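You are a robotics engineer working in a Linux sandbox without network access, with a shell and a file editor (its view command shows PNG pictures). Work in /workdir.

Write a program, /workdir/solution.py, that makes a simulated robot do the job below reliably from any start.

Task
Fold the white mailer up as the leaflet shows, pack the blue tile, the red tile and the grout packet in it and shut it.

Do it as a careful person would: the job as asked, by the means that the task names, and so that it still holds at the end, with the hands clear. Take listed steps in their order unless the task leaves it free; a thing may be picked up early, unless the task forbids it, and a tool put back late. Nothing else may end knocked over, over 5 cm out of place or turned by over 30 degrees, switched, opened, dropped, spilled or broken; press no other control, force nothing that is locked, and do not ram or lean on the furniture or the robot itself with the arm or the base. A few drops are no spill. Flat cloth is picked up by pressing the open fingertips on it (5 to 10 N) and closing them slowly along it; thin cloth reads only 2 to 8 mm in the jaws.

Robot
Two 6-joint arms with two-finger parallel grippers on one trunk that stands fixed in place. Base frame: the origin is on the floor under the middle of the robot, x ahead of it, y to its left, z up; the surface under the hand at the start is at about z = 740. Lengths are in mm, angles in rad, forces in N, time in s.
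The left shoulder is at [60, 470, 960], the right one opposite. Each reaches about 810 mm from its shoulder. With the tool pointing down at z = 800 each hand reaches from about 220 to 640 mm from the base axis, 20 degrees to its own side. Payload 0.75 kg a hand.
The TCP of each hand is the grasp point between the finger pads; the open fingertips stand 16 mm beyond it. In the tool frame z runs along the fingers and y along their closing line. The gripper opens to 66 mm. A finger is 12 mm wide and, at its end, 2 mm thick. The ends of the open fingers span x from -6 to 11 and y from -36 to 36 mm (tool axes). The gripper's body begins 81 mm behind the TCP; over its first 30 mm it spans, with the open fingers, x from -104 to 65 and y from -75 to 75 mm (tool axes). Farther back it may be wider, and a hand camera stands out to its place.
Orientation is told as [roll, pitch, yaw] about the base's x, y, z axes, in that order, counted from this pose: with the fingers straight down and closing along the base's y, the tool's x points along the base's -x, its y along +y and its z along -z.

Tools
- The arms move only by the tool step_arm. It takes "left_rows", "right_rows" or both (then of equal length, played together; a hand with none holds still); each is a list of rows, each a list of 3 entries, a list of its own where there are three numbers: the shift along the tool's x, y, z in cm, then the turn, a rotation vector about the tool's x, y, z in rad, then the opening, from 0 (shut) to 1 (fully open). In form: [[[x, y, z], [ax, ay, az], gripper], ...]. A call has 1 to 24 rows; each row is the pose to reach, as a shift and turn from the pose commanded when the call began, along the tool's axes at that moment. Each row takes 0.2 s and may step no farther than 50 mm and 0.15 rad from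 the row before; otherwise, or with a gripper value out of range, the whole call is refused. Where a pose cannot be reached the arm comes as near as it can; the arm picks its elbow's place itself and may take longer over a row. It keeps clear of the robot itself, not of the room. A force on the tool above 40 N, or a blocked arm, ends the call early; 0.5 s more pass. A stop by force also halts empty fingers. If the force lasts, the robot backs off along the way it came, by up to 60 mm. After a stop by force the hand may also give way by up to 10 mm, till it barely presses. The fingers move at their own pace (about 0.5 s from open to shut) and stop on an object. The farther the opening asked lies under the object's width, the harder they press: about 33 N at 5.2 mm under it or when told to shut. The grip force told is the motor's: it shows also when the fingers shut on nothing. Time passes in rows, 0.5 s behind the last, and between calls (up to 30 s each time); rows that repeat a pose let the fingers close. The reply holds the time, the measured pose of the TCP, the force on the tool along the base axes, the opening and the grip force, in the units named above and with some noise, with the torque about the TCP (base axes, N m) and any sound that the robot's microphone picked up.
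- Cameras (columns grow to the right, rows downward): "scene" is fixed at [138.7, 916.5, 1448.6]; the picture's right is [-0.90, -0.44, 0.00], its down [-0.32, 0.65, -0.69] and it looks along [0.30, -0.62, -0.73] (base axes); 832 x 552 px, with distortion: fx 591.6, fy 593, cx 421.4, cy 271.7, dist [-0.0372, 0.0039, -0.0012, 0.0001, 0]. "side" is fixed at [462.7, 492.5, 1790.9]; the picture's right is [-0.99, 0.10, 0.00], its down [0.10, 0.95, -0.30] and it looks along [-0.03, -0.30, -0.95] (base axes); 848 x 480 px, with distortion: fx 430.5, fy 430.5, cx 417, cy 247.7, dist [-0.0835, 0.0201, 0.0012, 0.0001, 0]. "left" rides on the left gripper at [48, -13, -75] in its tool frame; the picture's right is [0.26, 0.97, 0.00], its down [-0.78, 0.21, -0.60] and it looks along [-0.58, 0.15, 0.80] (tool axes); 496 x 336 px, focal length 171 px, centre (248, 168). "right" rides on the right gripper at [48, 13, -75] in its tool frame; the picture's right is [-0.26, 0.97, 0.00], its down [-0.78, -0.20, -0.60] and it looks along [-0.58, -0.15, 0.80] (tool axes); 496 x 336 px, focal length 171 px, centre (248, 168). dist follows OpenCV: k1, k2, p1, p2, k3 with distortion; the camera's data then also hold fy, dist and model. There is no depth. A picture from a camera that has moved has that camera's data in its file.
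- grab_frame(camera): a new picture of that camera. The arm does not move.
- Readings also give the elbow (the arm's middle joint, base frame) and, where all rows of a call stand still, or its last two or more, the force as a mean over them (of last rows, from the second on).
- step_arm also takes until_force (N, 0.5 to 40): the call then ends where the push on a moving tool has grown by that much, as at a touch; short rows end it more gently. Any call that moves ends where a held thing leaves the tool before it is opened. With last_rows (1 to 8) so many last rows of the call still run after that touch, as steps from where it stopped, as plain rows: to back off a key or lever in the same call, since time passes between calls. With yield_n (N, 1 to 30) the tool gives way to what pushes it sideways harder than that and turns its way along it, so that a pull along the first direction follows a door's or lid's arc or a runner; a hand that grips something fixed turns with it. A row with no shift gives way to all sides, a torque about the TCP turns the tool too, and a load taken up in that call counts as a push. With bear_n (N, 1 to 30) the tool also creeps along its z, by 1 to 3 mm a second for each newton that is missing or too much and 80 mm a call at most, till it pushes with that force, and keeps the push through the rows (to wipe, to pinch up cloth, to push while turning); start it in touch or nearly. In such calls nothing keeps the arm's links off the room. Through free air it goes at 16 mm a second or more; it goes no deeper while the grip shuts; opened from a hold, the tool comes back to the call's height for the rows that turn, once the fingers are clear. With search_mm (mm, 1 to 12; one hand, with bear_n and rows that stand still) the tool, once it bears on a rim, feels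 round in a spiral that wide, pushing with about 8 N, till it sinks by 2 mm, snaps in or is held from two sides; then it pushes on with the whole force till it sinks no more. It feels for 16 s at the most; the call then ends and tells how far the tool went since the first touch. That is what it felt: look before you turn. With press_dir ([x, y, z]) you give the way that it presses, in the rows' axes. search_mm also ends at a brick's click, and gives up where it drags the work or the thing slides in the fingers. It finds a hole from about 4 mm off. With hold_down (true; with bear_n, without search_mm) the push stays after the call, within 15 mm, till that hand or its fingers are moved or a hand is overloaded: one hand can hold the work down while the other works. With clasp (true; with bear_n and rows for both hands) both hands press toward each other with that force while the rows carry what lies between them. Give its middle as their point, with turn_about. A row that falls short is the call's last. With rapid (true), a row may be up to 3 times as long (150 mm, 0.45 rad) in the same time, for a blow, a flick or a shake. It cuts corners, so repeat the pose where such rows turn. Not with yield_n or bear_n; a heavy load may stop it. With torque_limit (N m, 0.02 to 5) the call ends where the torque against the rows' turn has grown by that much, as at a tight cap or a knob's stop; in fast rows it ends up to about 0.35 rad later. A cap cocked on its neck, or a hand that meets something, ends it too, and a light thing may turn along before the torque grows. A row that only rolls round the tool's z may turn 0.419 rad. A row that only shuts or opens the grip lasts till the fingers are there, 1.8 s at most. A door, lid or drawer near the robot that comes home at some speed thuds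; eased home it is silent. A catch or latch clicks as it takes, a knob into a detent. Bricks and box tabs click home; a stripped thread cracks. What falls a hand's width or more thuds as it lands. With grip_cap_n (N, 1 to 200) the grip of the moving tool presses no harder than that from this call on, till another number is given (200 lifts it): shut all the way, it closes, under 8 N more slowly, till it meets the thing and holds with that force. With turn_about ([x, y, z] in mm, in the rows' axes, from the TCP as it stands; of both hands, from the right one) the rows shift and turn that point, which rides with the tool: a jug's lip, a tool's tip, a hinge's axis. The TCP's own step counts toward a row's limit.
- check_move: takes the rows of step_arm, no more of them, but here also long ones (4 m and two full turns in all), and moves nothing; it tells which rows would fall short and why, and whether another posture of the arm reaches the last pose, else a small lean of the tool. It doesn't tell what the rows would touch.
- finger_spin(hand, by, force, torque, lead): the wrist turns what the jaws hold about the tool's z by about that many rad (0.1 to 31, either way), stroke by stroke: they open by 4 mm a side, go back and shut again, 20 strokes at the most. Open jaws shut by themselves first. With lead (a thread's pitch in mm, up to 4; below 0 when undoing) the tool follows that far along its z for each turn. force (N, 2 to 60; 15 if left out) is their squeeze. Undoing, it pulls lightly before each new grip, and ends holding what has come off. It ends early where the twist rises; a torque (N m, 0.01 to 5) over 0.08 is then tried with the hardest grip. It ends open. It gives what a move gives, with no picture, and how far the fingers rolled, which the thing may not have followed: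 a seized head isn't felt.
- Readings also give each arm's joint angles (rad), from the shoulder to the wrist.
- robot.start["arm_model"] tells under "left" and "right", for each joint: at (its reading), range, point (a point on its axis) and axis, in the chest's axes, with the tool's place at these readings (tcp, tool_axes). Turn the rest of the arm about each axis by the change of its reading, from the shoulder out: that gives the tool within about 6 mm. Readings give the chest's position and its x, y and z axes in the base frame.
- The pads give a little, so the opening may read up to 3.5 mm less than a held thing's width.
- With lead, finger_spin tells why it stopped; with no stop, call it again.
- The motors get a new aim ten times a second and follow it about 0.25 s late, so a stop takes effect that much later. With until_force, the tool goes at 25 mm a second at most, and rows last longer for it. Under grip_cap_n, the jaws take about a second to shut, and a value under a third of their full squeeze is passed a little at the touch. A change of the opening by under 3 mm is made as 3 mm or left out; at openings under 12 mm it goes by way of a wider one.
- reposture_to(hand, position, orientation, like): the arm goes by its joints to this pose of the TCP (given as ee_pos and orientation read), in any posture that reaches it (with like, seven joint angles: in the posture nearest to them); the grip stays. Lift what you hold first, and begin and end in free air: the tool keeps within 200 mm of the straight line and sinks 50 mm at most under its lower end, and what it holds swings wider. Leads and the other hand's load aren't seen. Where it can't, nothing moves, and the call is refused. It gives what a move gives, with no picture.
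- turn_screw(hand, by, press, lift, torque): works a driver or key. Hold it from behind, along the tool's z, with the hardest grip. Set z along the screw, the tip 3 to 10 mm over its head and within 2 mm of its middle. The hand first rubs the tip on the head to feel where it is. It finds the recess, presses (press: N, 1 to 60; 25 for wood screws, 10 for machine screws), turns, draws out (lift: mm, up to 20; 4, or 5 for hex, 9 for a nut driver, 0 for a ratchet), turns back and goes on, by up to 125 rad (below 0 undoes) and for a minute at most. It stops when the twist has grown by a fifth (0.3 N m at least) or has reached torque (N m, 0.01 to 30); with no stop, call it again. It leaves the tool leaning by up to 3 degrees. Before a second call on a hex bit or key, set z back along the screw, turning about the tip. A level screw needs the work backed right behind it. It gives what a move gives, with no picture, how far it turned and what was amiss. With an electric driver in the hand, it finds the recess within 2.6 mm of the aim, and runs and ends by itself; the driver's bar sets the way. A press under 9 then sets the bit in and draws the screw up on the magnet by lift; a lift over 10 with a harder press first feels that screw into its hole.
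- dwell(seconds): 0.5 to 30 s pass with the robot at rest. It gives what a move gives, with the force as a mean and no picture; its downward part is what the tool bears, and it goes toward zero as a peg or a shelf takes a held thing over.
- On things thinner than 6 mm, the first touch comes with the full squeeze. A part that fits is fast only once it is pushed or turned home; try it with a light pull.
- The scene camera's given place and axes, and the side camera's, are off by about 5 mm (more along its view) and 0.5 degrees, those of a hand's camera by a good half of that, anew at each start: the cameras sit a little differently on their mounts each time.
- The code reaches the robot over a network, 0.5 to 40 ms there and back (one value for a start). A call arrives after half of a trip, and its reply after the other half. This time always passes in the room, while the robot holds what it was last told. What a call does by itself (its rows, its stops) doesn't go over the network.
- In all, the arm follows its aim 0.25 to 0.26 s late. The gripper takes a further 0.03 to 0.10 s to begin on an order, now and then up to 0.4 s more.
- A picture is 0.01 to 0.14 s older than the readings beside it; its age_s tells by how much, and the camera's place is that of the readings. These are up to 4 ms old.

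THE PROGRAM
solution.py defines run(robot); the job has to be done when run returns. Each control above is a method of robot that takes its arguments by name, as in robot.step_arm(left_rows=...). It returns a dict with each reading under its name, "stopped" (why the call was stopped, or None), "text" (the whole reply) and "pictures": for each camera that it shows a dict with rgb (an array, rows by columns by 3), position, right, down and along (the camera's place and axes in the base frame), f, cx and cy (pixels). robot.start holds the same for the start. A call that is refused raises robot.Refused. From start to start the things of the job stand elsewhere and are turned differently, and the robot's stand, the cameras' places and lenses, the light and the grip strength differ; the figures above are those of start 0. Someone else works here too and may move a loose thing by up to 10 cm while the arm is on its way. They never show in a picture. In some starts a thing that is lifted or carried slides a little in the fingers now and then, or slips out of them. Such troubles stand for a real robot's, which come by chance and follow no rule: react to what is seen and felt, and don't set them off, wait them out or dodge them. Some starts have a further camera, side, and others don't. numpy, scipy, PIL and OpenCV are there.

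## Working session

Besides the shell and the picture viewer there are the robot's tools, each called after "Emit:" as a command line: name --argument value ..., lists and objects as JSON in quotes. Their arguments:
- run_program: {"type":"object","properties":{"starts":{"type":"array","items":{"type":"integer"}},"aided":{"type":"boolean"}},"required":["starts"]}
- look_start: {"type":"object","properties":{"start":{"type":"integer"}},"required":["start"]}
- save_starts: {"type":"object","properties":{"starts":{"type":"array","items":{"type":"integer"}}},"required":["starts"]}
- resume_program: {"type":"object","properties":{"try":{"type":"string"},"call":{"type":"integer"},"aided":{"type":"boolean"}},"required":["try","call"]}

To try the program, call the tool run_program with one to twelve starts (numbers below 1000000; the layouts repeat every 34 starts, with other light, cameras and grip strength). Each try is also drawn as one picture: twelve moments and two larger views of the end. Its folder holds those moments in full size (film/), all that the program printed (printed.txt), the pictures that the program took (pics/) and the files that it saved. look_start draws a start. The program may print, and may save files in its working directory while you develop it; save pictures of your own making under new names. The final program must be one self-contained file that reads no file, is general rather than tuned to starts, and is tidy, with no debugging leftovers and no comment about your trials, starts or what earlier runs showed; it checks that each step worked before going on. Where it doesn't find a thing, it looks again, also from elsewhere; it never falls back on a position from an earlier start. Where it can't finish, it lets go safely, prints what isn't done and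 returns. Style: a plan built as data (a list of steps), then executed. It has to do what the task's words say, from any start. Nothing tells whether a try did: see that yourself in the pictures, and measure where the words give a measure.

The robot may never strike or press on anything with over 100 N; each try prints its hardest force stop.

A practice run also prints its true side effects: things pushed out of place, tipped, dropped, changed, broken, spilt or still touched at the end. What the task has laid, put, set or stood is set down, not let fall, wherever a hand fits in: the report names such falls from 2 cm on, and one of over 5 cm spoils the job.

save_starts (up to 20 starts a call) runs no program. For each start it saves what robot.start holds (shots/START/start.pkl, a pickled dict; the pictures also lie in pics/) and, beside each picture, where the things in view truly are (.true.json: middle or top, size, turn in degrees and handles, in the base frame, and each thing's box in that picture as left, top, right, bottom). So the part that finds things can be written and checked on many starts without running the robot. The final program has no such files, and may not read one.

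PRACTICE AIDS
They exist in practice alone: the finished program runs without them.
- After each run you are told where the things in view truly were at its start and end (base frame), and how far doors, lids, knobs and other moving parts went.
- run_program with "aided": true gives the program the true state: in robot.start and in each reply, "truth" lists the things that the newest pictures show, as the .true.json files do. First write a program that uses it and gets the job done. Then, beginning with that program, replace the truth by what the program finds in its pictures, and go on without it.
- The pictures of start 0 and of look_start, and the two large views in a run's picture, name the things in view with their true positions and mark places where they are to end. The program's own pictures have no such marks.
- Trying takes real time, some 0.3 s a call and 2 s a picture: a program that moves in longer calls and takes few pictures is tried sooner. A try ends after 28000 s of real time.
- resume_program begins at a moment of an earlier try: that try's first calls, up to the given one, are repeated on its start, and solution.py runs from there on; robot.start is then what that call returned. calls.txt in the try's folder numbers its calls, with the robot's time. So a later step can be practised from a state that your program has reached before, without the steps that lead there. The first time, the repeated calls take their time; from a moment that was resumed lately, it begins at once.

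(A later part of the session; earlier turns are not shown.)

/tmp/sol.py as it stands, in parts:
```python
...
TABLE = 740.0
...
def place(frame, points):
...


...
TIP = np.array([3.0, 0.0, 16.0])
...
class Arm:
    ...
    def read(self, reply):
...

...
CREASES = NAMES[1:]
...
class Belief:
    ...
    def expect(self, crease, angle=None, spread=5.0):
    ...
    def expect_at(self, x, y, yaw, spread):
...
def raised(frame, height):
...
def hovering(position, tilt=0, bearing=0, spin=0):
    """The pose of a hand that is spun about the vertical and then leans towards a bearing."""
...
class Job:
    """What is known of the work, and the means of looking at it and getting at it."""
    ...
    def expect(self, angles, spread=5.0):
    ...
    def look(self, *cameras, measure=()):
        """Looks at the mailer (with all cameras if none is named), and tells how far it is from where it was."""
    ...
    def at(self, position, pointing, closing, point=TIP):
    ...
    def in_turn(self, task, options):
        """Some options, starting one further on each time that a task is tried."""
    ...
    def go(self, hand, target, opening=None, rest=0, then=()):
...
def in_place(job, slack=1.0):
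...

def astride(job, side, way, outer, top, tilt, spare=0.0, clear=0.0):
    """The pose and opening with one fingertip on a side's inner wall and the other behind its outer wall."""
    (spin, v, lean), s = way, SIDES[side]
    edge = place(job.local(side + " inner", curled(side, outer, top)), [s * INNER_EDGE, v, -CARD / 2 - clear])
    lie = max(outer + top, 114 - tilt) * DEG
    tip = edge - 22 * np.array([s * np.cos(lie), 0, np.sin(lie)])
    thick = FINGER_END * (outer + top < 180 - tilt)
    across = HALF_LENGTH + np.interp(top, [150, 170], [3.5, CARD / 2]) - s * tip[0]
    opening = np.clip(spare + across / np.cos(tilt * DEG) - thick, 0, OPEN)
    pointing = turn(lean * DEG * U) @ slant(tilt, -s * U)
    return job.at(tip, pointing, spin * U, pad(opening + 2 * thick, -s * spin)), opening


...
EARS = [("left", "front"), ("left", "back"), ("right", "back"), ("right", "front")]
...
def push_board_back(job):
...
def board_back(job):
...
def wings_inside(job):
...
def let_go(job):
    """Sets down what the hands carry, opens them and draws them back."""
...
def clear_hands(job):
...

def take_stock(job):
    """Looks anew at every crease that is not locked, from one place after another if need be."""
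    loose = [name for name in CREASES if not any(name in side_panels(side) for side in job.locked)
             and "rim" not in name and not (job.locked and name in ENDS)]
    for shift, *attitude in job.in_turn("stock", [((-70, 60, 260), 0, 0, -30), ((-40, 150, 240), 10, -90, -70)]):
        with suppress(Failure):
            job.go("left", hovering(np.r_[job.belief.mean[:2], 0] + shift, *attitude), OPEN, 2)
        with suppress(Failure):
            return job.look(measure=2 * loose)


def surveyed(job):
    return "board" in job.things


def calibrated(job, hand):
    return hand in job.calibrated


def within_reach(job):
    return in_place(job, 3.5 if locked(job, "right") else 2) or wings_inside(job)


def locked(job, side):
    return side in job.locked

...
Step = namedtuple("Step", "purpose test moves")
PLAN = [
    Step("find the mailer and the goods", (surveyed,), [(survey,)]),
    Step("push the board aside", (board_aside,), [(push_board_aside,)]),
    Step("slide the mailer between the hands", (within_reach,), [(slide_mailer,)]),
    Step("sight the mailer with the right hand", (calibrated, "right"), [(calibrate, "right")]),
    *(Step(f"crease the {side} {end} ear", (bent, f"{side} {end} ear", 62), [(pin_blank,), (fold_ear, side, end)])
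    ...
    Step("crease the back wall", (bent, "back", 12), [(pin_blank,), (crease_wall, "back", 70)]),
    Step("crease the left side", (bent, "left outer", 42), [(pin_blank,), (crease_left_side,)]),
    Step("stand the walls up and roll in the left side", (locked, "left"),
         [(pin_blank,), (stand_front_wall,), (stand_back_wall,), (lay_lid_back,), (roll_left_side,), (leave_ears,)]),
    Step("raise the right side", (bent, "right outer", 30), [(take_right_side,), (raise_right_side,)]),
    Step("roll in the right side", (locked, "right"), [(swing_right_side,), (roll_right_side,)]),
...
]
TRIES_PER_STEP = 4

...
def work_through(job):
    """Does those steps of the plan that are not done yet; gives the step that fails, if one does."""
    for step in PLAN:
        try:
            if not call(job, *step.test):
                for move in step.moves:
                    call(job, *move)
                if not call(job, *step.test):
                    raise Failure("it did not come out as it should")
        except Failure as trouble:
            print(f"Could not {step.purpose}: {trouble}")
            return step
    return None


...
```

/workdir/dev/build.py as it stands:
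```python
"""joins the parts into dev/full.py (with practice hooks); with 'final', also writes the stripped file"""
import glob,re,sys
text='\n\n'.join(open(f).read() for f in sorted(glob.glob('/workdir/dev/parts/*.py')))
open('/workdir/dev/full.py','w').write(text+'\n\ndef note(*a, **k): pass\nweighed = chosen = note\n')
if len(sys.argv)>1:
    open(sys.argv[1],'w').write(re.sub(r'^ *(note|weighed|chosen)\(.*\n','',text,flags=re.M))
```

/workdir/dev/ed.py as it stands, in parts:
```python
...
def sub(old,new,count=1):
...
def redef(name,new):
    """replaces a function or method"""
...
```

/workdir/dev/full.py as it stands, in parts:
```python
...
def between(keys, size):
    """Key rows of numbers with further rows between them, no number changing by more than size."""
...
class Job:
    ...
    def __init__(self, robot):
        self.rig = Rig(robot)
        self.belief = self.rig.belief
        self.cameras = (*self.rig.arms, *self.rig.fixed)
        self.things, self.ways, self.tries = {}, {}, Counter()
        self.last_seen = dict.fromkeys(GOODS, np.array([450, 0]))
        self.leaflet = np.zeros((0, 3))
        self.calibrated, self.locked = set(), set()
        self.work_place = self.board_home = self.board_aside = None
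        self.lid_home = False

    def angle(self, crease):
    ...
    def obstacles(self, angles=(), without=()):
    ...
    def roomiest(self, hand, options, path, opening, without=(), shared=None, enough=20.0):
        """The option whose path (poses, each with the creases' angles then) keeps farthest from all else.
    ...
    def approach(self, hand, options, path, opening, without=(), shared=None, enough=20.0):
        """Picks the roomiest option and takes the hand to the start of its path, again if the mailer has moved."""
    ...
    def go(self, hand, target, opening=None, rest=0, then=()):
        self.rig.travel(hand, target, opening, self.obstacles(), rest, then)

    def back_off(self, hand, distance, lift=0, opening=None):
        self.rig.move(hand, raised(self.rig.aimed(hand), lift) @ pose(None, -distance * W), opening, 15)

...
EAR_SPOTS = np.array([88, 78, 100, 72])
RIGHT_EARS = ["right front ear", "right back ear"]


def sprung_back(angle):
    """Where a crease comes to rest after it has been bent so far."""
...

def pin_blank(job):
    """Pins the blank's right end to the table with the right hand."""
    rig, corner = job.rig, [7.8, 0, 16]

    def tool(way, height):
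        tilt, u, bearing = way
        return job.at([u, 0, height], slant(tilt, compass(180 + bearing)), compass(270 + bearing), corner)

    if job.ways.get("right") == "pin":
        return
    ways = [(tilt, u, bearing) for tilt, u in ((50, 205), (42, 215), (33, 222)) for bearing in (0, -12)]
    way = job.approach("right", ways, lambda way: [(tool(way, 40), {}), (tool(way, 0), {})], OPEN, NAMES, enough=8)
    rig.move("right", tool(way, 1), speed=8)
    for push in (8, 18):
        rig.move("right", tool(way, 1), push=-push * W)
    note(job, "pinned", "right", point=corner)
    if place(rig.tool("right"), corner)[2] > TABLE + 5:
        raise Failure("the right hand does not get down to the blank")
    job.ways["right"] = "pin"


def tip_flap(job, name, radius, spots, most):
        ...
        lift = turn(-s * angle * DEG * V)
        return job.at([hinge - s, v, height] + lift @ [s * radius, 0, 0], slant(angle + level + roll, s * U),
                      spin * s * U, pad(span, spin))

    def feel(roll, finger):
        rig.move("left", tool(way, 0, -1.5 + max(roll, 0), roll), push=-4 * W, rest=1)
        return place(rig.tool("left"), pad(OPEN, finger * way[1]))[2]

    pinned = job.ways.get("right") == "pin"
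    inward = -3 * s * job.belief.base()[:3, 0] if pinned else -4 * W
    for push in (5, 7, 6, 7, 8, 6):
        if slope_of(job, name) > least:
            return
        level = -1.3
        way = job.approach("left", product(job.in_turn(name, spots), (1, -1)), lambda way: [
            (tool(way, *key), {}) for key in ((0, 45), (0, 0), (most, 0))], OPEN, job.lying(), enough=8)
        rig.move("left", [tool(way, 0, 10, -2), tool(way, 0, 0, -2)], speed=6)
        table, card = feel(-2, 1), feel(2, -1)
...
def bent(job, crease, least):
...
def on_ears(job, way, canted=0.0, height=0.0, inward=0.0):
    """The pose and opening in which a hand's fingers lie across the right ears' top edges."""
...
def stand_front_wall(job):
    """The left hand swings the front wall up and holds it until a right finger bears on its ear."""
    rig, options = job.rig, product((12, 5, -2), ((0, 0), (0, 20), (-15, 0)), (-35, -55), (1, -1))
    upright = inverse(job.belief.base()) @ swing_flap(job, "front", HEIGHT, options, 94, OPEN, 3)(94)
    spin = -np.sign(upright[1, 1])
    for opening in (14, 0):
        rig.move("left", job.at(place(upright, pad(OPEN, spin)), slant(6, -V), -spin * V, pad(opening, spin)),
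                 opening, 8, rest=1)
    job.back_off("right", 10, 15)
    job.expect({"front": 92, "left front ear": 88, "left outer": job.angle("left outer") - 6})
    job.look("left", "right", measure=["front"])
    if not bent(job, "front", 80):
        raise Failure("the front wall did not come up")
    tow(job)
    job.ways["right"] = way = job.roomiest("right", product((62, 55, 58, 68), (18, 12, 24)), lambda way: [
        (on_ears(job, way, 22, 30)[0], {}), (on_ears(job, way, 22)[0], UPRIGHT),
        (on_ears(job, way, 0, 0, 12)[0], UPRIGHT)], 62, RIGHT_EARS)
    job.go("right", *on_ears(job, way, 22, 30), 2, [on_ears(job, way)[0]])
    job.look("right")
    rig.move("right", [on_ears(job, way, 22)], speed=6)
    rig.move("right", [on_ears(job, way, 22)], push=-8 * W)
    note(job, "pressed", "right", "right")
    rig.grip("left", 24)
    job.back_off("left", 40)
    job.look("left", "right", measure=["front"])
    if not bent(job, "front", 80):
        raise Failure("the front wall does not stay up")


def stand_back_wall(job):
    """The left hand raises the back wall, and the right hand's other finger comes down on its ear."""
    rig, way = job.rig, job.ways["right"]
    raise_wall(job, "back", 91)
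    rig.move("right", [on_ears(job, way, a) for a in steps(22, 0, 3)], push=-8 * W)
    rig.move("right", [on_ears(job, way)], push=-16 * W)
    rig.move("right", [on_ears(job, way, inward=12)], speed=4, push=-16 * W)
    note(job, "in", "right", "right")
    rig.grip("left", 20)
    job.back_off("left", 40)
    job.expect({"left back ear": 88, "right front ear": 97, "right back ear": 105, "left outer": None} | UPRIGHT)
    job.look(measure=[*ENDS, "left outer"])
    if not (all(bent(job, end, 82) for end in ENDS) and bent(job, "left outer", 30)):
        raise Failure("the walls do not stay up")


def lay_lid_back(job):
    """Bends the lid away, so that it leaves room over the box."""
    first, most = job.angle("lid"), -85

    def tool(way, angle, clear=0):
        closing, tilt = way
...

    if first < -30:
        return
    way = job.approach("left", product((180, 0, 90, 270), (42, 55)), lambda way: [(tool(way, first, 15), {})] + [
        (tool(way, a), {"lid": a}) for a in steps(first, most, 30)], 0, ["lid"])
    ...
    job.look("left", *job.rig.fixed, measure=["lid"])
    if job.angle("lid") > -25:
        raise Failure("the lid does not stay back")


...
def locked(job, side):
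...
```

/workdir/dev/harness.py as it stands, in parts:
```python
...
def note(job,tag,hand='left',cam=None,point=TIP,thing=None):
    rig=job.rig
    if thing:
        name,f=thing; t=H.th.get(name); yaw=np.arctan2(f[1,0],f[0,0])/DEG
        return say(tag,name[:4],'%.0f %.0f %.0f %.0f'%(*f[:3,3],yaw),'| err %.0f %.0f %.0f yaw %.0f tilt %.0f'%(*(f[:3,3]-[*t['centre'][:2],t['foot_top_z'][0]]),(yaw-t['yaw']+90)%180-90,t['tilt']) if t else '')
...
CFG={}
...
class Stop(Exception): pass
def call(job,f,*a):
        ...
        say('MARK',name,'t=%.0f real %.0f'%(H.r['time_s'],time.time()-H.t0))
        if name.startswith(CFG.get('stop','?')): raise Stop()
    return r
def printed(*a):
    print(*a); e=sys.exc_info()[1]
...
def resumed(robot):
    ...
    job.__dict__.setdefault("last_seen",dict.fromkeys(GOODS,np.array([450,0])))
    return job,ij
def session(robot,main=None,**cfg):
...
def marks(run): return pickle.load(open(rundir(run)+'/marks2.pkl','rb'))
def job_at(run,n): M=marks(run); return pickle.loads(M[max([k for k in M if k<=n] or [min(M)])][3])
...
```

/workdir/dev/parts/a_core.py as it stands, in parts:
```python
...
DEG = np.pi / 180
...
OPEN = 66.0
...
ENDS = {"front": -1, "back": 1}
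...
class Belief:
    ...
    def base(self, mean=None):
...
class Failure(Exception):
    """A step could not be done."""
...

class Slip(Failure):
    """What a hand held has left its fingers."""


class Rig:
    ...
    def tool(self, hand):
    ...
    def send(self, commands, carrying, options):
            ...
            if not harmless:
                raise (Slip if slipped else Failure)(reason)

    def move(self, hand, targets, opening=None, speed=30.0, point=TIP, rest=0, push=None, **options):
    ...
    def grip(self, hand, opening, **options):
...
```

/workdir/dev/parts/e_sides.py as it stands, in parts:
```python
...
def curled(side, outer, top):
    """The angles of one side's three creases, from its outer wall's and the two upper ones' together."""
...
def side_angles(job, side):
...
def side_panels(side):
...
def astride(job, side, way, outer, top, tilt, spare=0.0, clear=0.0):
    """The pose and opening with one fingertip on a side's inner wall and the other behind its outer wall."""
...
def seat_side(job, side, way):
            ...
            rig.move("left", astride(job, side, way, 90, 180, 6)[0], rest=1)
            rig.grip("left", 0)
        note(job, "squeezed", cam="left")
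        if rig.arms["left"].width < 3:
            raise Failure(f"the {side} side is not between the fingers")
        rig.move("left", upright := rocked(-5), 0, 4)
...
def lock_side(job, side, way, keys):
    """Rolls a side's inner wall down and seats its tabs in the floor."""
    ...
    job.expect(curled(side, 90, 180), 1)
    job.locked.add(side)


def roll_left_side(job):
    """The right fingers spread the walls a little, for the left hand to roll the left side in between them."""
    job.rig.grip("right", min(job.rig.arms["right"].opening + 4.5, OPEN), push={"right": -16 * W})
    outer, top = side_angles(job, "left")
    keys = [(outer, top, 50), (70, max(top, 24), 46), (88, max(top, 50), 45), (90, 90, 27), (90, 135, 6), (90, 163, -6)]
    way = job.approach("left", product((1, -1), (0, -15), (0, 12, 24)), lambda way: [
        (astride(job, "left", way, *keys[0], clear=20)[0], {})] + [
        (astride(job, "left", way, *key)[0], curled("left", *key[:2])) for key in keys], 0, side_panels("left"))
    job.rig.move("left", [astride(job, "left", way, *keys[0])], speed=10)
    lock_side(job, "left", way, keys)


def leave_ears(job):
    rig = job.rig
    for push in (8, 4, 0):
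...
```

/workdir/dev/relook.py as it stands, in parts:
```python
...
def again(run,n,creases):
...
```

```bash
cd /workdir/dev; cat parts/g_shut.py; grep -A45 "MARK pack grout" ../runs/076_start1042/log.txt | cut -c1-170 | sed -E 's/  +/ /g' | tail -22
```

```text
# ---------------------------------------------------------------- shutting

TUCK_HINGE = 248.2
WINGS = ["left wing", "right wing"]
SHUT_FINGERS = np.concatenate([np.linspace(*finger_cuts(0, side)[0:3:2], 20).reshape(-1, 3) for side in (1, -1)])


def against(job, name, angles, spot, pointing, closing, clear=0.0):
    """The pose in which the shut fingers, their tips at a spot of a panel, touch its outer face."""
    frame = job.belief.base() @ job.local(name, angles)
    tool = job.at(place(job.local(name, angles), [*spot, 0]), pointing, closing)
    skin = place(inverse(frame) @ tool, SHUT_FINGERS)
    depth = skin[panel_at(skin[:, :2]) == NAMES.index(name), 2].max()
    return pose(None, -frame[:3, 2] * (depth + CARD / 2 + clear)) @ tool


def on_left_wing(job, way, wing, lid, out=0.0):
    bias, spin = way
    frame = job.local("left wing", {"left wing": wing, "lid": lid})
    return job.at(place(frame, [-130, 210, 0]), frame[:3, :3] @ compass(-np.interp(wing, [5, 80], [20, bias])),
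                  spin * frame[:3, 2], TIP + out * W)


def on_right_wing(job, way, wing, lid, opening=0.0, out=0.0):
    """The pose and opening with a fingertip on the right wing's outer face, turned with it as far as the arm gets."""
    most, bias, spin = way
    spot = place(job.local("right wing", {"right wing": wing, "lid": lid}), [128, 205, -CARD / 2])
    lie = job.local("right wing", {"right wing": min(wing, most), "lid": min(lid, 0)})[:3, :3]
    return job.at(spot, lie @ compass(180 + bias), spin * lie[:, 2], pad(max(opening, CARD), -spin) + out * W), opening


def fold_left_wing(job):
    """Grips the left wing, folds it square and steers the lid upright by it."""
    def keys():
        return [(job.angle("left wing"), job.angle("lid")), (max(job.angle("left wing"), 40), -5), (93, -5)]

    job.ways["left"] = way = job.approach("left", product((68, 62, 74), (1, -1)), lambda way: [
        (on_left_wing(job, way, *keys()[0], 45), {})] + [
        (on_left_wing(job, way, *key), {"left wing": key[0], "lid": key[1]})
        for key in between(keys() + [(93, 35)], 25)], 30, ["left wing"])
    job.rig.move("left", on_left_wing(job, way, *keys()[0]), speed=10)
    job.rig.grip("left", 0, grip_cap_n=8)
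    job.rig.move("left", [on_left_wing(job, way, *key) for key in between(keys(), 5)])
    job.expect({"left wing": 93, "lid": -5})
    job.look("right", *job.rig.fixed, measure=["lid", "left wing"])
    if not bent(job, "left wing", 80):
        raise Failure("the left wing did not fold")


def fold_right_wing(job):
    """Grips the right wing and folds it part way, and pushes it square with one finger."""
    def keys(way):
        first, lid = job.angle("right wing"), job.angle("lid")
        return [(first, lid, 0), (max(first, way[0]), lid, 0), (max(first, way[0]) + 4, lid, 30), (94, lid, 30)]

    job.ways["right"] = way = job.approach("right", product((62, 55, 48), (20, 10, 30), (1, -1)), lambda way: [
        (on_right_wing(job, way, *keys(way)[0], 45)[0], {})] + [
        (on_right_wing(job, way, *key)[0], {"right wing": key[0], "lid": key[1]})
        for key in keys(way) + [(94, 40, 30)]], 30, ["right wing"], enough=10)
    job.rig.move("right", on_right_wing(job, way, *keys(way)[0])[0], speed=10)
    job.rig.grip("right", 0, grip_cap_n=8)
    job.rig.move("right", [on_right_wing(job, way, *key) for key in between(keys(way)[:2], 5)])
    note(job, "part", "right", "right")
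    job.rig.move("right", [on_right_wing(job, way, *key) for key in between(keys(way)[1:], 5)], grip_cap_n=200)
    note(job, "folded", "right", "right")
    job.expect({"right wing": 94})
    job.look("right", *job.rig.fixed, measure=["right wing"])
    if not bent(job, "right wing", 84):
        raise Failure("the right wing did not fold")


def lower_wings(job):
    """Both hands lower the lid until its wings are inside the walls."""
    rig, lids = job.rig, steps(-5, 36, 3)
    rig.play({"left": rig.line("left", [(on_left_wing(job, job.ways["left"], 93, lid), 0) for lid in lids]),
              "right": rig.line("right", [on_right_wing(job, job.ways["right"], 94, lid, 30) for lid in lids])})
    note(job, "lowered", "right", "right")
    job.back_off("right", 55)
    del job.ways["right"]
    job.expect({"lid": lids[-1], "right wing": 88})
    job.look("right", *rig.fixed, measure=["lid", "right wing"])


def wings_inside(job):
    return shut(job) or bent(job, "lid", 28) and all(bent(job, wing, 84) for wing in WINGS)


def fold_tuck(job):
    """The right hand grips the tuck from the side, relieves the left hand and folds the tuck square."""
    rig = job.rig

    def keys():
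        return [(job.angle("tuck"), job.angle("lid")), (max(job.angle("tuck"), 20), 42), (90, 42)]

    def tool(way, tuck, lid, out=0.0):
        bias, spin = way
        frame = job.local("tuck", {"tuck": tuck, "lid": lid})
        return job.at(place(frame, [69, TUCK_HINGE + 35, 0]), frame[:3, :3] @ compass(180 + bias),
                      spin * frame[:3, 2], TIP + out * W)

    way = job.approach("right", product((0, -12), (1, -1)), lambda way: [(tool(way, *keys()[0], 40), {})] + [
        (tool(way, *key), {"tuck": key[0], "lid": key[1]}) for key in between(keys(), 25)],
        28, ["tuck", "right wing"], 2)
    rig.move("right", tool(way, *keys()[0]), speed=10)
    rig.grip("right", 0, grip_cap_n=15)
    if job.ways.pop("left", None):
        rig.grip("left", 24, grip_cap_n=200)
        job.back_off("left", 85)
    rig.move("right", [tool(way, *key) for key in between(keys(), 6)])
    job.expect({"tuck": 90, "lid": 42, "left wing": 88})
    job.look(measure=["lid", "tuck", *WINGS])
    if not (wings_inside(job) and bent(job, "tuck", 70)):
        raise Failure("the tuck did not fold")


def tuck_in(job):
    """The left hand pinches the lid and the tuck towards each other, and lowers the tuck behind the front wall."""
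    rig = job.rig

    def tool(way, tuck, lid, spare=0.0):
        spin, lean = way
        back, front = (place(job.local(name, {"tuck": tuck, "lid": lid}), [0, TUCK_HINGE + v, -CARD / 2])
                       for name, v in (("lid", -37), ("tuck", 40)))
        span = back - front
        return (job.at(front + span / 2, turn(lean * DEG * unit(span)) @ np.cross(span, U), spin * span),
                min(np.linalg.norm(span) + spare, OPEN))

    keys = [(job.angle("tuck"), job.angle("lid")), (118, 45), (118, 60), (108, 68)]
    way = job.approach("left", product((1, -1), (0, -15)), lambda way: [(raised(tool(way, *keys[0])[0], 50), {})] + [
        (tool(way, *key)[0], {"tuck": key[0], "lid": key[1]}) for key in keys[:-1]], OPEN, ["tuck", "lid"], 2)
    keys[0] = job.angle("tuck") + 3, job.angle("lid")
    rig.move("left", [tool(way, *keys[0], 12)], speed=10, rest=1)
    rig.grip("left", tool(way, *keys[0])[1])
    rig.grip("right", 8, grip_cap_n=200)
    job.back_off("right", 70)
    note(job, "taken", cam="right")
    for pair in zip(keys, keys[1:]):
        rig.move("left", [tool(way, *key) for key in between(pair, 4)])
        note(job, f"tuck {pair[1]}")
    rig.grip("left", tool(way, *keys[-1], 6)[1])
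    job.back_off("left", 60)
    job.expect({"tuck": 104, "lid": 68})
    job.look(measure=["lid", "tuck", *WINGS])


def tuck_inside(job):
    edge = place(job.local("tuck"), [0, 312, 0])
    return shut(job) or wings_inside(job) and edge[1] > -HALF_WIDTH - 2 and edge[2] < HEIGHT - 3


def press_lid(job):
    rig = job.rig

    def tool(closing, lid, clear=0.0):
        return against(job, "lid", {"lid": lid}, [0, TUCK_HINGE - 19], -W, compass(closing), clear)

    way = job.approach("left", (90, 270, 180, 0), lambda way: [
        (tool(way, job.angle("lid"), 35), {}), (tool(way, 90), {"lid": 90})], 0, ["lid", "tuck", "front"])
    rig.move("left", [tool(way, lid) for lid in steps(job.angle("lid"), 90, 2)], speed=8)
    note(job, "down")
    rig.move("left", tool(way, 90), push=-14 * W * (rig.miss("left")[2] > -6), rest=2)
    note(job, "pressed", "left", "right")
    job.lid_home = rig.miss("left")[2] > -3
    rig.move("left", tool(way, 90, 50), speed=10, rest=5)
    job.expect({"lid": 90, "tuck": 90}, 2)
    job.look(measure=["lid", "tuck", *WINGS])


def shut(job):
    """Whether the lid was felt to go home, and neither it nor a flap is seen to stand out."""
    return job.lid_home and bent(job, "lid", 82) and all(bent(job, flap, 60) for flap in ("tuck", *WINGS))
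476 lowered R [ 75 -25 104] miss [-1.4 -1.3 1. ] g 30.4 F [0 1 3] | L=34
480 look rsi 559/659 L:35 rw:86 | rw=87
480 MARK lower_wings t=709 real 825
483 look r 22/27 | 
492 look lrsi 673/757 L:43 T:87 lw:89 rw:93 rw~93/88 | L=43 lw=88 T=87 y=266
492 MARK fold_tuck t=726 real 857
495 look l 90/97 rw~93/88 | 
 > 497 stopped in row 1 (left hand): the held thing left the tool; the commanded pose is now the measured one
 > 498 stopped (left hand): the held thing left the tool; the commanded pose is now the measured one
503 taken L [ 0 -23 129] miss [-0.4 0.6 0.5] g 55.2 F [ 0 -1 2] | x=366
504 tuck (118, 45) L [ 1 -18 121] miss [-0.7 1.4 -0.2] g 40.4 F [ 3 1 -2] | L=49 T=114
505 tuck (118, 60) L [ 1 -28 100] miss [-1. 0.2 -0.4] g 40.4 F [ 0 -1 6] | L=61
506 tuck (108, 68) L [ 1 -34 88] miss [-0.7 -0.6 -1.3] g 45.6 F [1 2 4] | L=67 T=107
512 look lrsi 734/837 L:65 T:112 lw:89 rw:92 T~112/104 | T=104
512 MARK tuck_in t=752 real 900
514 look l 42/43 T~112/104 | 
515 down L [ -1 -41 67] miss [ 0.7 -0.5 -0.5] g 0.0 F [0 1 6] | L=90 T=90
517 pressed L [ -1 -41 65] miss [1.4 0.4 1.5] g 0.0 F [ 4 6 17] | 
522 look lrsi 588/645 L:89 T:88 lw:89 rw:92 | 
522 MARK press_lid t=766 real 914
 > 523 right hand out of reach, approached as far as the arm can: row 22 (row 22: the arm can't take that pose from this posture; short by 11.0 mm and 0.087 
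528 END F=91 B=92 L=89 T=88 ro=89 rr=89 ri=91 rw=92 rfe=85 rbe=86 lo=89 lr=89 li=92 lw=89 lfe=93 lbe=92 | 
```

```bash
cd /workdir/dev; grep -n "^class Slip" -B8 -A3 parts/a_core.py; python3 - <<'E'
from ed import *
sub('''class Slip(Failure):''','''class FellShort(Failure):
    """An arm did not get to a pose on its way."""


class Slip(Failure):''')
sub('''raise (Slip if slipped else Failure)(reason)''','''raise (Slip if slipped else Failure if reply["stopped"] else FellShort)(reason)''')
sub('''        self.rig.travel(hand, target, opening, self.obstacles(), rest, then)

    def back_off(self, hand, distance, lift=0, opening=None):
''','''        self.ways.pop(hand, None)
        travel = partial(self.rig.travel, hand, target, opening, self.obstacles(), rest, then)
        try:
            travel()
        except FellShort:
            travel()

    def back_off(self, hand, distance, lift=0, opening=None):
        self.ways.pop(hand, None)
''')
sub('''        self.lid_home = False
''','''        self.lid_home = self.tippy = self.cramped = False
''')
sub('''    del job.ways["right"]
''','',3)
sub('''    if job.ways.pop("left", None):
''','''    if "left" in job.ways:
''')
sub('''    job.ways["right"] = way = job.roomiest("right", product((62''','''    way = job.roomiest("right", product((62''')
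sub('''        raise Failure("the front wall does not stay up")
''','''        raise Failure("the front wall does not stay up")
    job.ways["right"] = EarHold(*way)
''')
sub('''RIGHT_EARS = ["right front ear", "right back ear"]
''','''RIGHT_EARS = ["right front ear", "right back ear"]
# A hold across both right ears: the hand's tilt, and how much deeper the front ear lies under its finger.
EarHold = namedtuple("EarHold", "tilt skew")
''')
sub('''def pin_blank(job):''','''def pinned(job):
    return job.ways.get("right") == "pin"


def pin_blank(job):''')
sub('''    if job.ways.get("right") == "pin":
        return
''','''    if pinned(job):
        return
''')
sub('''    pinned = job.ways.get("right") == "pin"
    inward = -3 * s * job.belief.base()[:3, 0] if pinned else''','''    held = pinned(job)
    inward = -3 * s * job.belief.base()[:3, 0] if held else''')
sub(" if pinned else"," if held else",3)
sub('''    rig.grip("left", 0)
    rig.move("left", [tool(way, *key) for key in between(keys(way), 5)])
''','''    rig.grip("left", 0)
    job.tippy |= end == "back"
    rig.move("left", [tool(way, *key) for key in between(keys(way), 5)])
''')
sub('''    job.locked.add(side)
''','''    job.locked.add(side)
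    job.tippy = False
''')
sub('''    if not (all(bent(job, end, 82) for end in ENDS) and bent(job, "left outer", 30)):
        raise Failure("the walls do not stay up")
''','''

def walls_held(job):
    return (isinstance(job.ways.get("right"), EarHold) and all(bent(job, end, 82) for end in ENDS)
            and bent(job, "left outer", 30))


def walls_up(job):
    return "left" in job.locked or walls_held(job)
''')
sub('''    if first < -30:
        return
''','')
sub('''    if job.angle("lid") > -25:
        raise Failure("the lid does not stay back")
''','''

def lid_back(job):
    return "left" in job.locked or job.angle("lid") < -25
''')
redef('roll_left_side','''def roll_left_side(job):
    """The right fingers spread the walls a little, for the left hand to roll the left side in between them."""
    job.rig.grip("right", min(on_ears(job, job.ways["right"])[1] + 4.5, OPEN), push={"right": -16 * W})
    first = np.minimum(side_angles(job, "left"), (90, 163))
    keys = [(outer, top, np.interp(outer + top, [60, 94, 138, 180, 225, 253], [50, 46, 45, 27, 6, -6]),
             85 * np.cos(outer * DEG) * (first[1] > 45))
            for outer, top in np.maximum(first, [(0, 0), (70, 24), (88, 50), (90, 90), (90, 135), (90, 163)])]
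    options = list(product((1, -1), (0, -15), (0, 12, 24)))
    way = job.approach("left", options, lambda way: [(astride(job, "left", way, *keys[0], 20)[0], {})] + [
        (astride(job, "left", way, *key)[0], curled("left", *key[:2])) for key in keys],
        astride(job, "left", options[0], *keys[0])[1], side_panels("left"))
    job.rig.move("left", [astride(job, "left", way, *keys[0])], speed=10)
    lock_side(job, "left", way, keys)
''')
E
python3 - <<'E'
from harness import *
M=marks('76:1023'); 
for n in sorted(M):
    if M[n][0] in('stand_front_wall','lay_lid_back'):
        j=job_at('76:1023',n); print(n,on_ears(j,j.ways['right'])[1],j.rig.arms['right'].opening)
E
```

```text
779-class Failure(Exception):
780-    """A step could not be done."""
781-
782-
783-class NoRoom(Failure):
784-    """A hand cannot get to where it is wanted."""
785-
786-
787:class Slip(Failure):
788-    """What a hand held has left its fingers."""
789-
790-
230 59.75771631649976 59.83446294977836
256 58.24669518649063 59.73412889462217
```

```bash
cd /workdir/dev; python3 - <<'E'
from ed import *
sub('''min(on_ears(job, job.ways["right"])[1] + 4.5, OPEN), push''','''OPEN - 1.7, push''')
redef('let_go','''def let_go(job, hand):
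    """Sets down what a hand carries, opens it and draws it back."""
    rig, arm = job.rig, job.rig.arms[hand]
    if arm.load is not None and arm.width > 10:
        with suppress(Failure):
            rig.move(hand, raised(rig.tool(hand), TABLE - place(rig.tool(hand), TIP)[2]), speed=5, until_force=15)
    arm.load = None
    with suppress(Failure):
        rig.grip(hand, min(arm.width + 14, OPEN), grip_cap_n=200)
    for distance, lift in ((80, 12), (40, 30), (0, 60)):
        with suppress(Failure):
            return job.back_off(hand, distance, lift)


def pin_anew(job):
    """Keeps the floor from tipping up with a left finger, while the right hand lets go and pins the blank again."""
    def tool(way, w):
        u, spin = way
        return job.at([u, 5, w], -W, spin * V)

    job.belief.expect_at(*job.work_place, 10)
    way = job.roomiest("left", product((-20, -35, 0), (-1, 1)), lambda way: [(tool(way, 150), {}), (tool(way, 2), {})],
                       0, ["floor", "left inner"], enough=10)
    job.go("left", tool(way, 150), 0, 0, [tool(way, 2)])
    job.rig.move("left", tool(way, 2), speed=12)
    job.rig.move("left", tool(way, 2), push=-7 * W)
    note(job, "floor")
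    let_go(job, "right")
    job.expect(dict.fromkeys(ENDS, 42) | {"%s %s ear" % where: 74 for where in EARS}, 10)
    job.look(measure=2 * loose_creases(job))
    pin_blank(job)


def loose_creases(job):
    return [name for name in CREASES if not any(name in side_panels(side) for side in job.locked)
            and "rim" not in name and not (job.locked and name in ENDS)]
''')
redef('take_stock','''def take_stock(job):
    """Looks anew at every crease that is not locked, from one place after another if need be."""
    for shift, *attitude in job.in_turn("stock", [((-70, 60, 260), 0, 0, -30), ((-40, 150, 240), 10, -90, -70)]):
        with suppress(Failure):
            job.go("left", hovering(np.r_[job.belief.mean[:2], 0] + shift, *attitude), OPEN, 2)
        with suppress(Failure):
            return job.look(measure=2 * loose_creases(job))


def recover(job, afresh):
    """Frees the hands, unless the right one holds the blank down and may go on doing so, and sees how things stand."""
    let_go(job, "left")
    if not afresh and (pinned(job) or walls_held(job)):
        take_stock(job)
        if pinned(job) or walls_held(job):
            return
    if job.tippy:
        with suppress(Failure):
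            pin_anew(job)
        let_go(job, "left")
    if not (job.tippy and pinned(job)):
        let_go(job, "right")
    if surveyed(job):
        take_stock(job)
''')
redef('within_reach','''def within_reach(job):
    """Whether the mailer lies near enough to its place; half folded, it is moved only if a hand has lacked room."""
    slack = 3.5 if locked(job, "right") else 8 if job.tippy and not job.cramped else 2
    return in_place(job, slack) or walls_held(job) or wings_inside(job)
''')
sub('''    Step("stand the walls up and roll in the left side", (locked, "left"),
         [(pin_blank,), (stand_front_wall,), (stand_back_wall,), (lay_lid_back,), (roll_left_side,), (leave_ears,)]),
''','''    Step("stand the walls up", (walls_up,), [(pin_blank,), (stand_front_wall,), (stand_back_wall,)]),
    Step("lay the lid back", (lid_back,), [(lay_lid_back,)]),
    Step("roll in the left side", (locked, "left"), [(roll_left_side,), (leave_ears,)]),
''')
sub('''    Step("crease the left side", (bent, "left outer", 42),''','''    Step("crease the left side", (left_side_creased,),''')
sub('''def astride(job,''','''def left_side_creased(job):
    return bent(job, "left outer", 42) or walls_held(job)


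def astride(job,''')
sub('''            print(f"Could not {step.purpose}: {trouble}")
''','''            print(f"Could not {step.purpose}: {trouble}")
            job.cramped = isinstance(trouble, NoRoom)
''')
redef('run','''def give_up(job, step):
    for hand in ("left", "right"):
        let_go(job, hand)
    with suppress(Failure):
        if surveyed(job) and not board_back(job):
            push_board_back(job)
    print("Not done:", "; ".join(later.purpose for later in PLAN[PLAN.index(step):-1] or [step]))


def run(robot):
    job, failures = Job(robot), Counter()
    while step := work_through(job):
        failures[step.purpose] += 1
        if failures[step.purpose] == TRIES_PER_STEP:
            give_up(job, step)
            break
        recover(job, afresh=failures[step.purpose] % 2 == 0)
    clear_hands(job)
''')
sub("TRIES_PER_STEP = 4","TRIES_PER_STEP = 5")
s=open('harness.py').read()
s=s.replace("    if thing:\n","    if tag in CFG.get('faults',[]) and CFG['faults'][0]==tag: CFG['faults'].pop(0); raise Failure('injected at '+tag)\n    if thing:\n",1)
s=s.replace("        if name.startswith(CFG.get('stop','?')): raise Stop()\n","        if name.startswith(CFG.get('stop','?')): raise Stop()\n        if CFG.get('faults') and CFG['faults'][0].lstrip('+')==name and not CFG['faults'].pop(0).startswith('+'): raise Failure('injected after '+name)\n")
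s=s.replace('''    return job,ij''','''    for k in('tippy','cramped'): job.__dict__.setdefault(k,False)\n    return job,ij''')
open('harness.py','w').write(s)
E
cat > exp.py <<'E'
from harness import *
# faults: note tags or move names, in order; '+name' only waits for that move
F={3091:[],
   3065:['lay_lid_back','+roll_left_side','raise_right_side','+roll_right_side','fold_right_wing'],
   3061:['rolled','+roll_left_side','swing_right_side','+roll_right_side','lower_wings'],
   3062:['stand_front_wall','+roll_left_side','take_right_side','+roll_right_side','fold_tuck'],
   3064:['in','+roll_left_side','rolled','+roll_right_side','tuck (118, 45)'],
   3090:['rolled','rolled','+roll_right_side','fold_left_wing'],
   3093:['crease_wall back 70','+roll_right_side','tuck_in']}
def run(robot): session(robot,fails=7,faults=F.get(int(os.getcwd().rsplit('start')[-1]),[]))
E
python3 build.py /tmp/sol.py; python3 lint.py; timeout 500 python3 dry.py "(31,5)"
```

```text
unused def run 2526
31 t=794 (24s) 
5 t=781 (27s) 
```

```bash
cd /workdir; cat dev/exp.py; cat solution.py | head -30; wc -l dev/parts/*.py
```

```text
from harness import *
# faults: note tags or move names, in order; '+name' only waits for that move
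F={3091:[],
   3065:['lay_lid_back','+roll_left_side','raise_right_side','+roll_right_side','fold_right_wing'],
   3061:['rolled','+roll_left_side','swing_right_side','+roll_right_side','lower_wings'],
   3062:['stand_front_wall','+roll_left_side','take_right_side','+roll_right_side','fold_tuck'],
   3064:['in','+roll_left_side','rolled','+roll_right_side','tuck (118, 45)'],
   3090:['rolled','rolled','+roll_right_side','fold_left_wing'],
   3093:['crease_wall back 70','+roll_right_side','tuck_in']}
def run(robot): session(robot,fails=7,faults=F.get(int(os.getcwd().rsplit('start')[-1]),[]))
import sys, traceback
sys.path.insert(0, '/workdir/dev')
def run(robot):
    import exp
    exp.run(robot)
  1053 dev/parts/a_core.py
   154 dev/parts/b_job.py
   155 dev/parts/c_start.py
   256 dev/parts/d_walls.py
   275 dev/parts/e_sides.py
   185 dev/parts/e_tow.py
   156 dev/parts/f_pack.py
   170 dev/parts/g_shut.py
   158 dev/parts/h_plan.py
  2562 total
```

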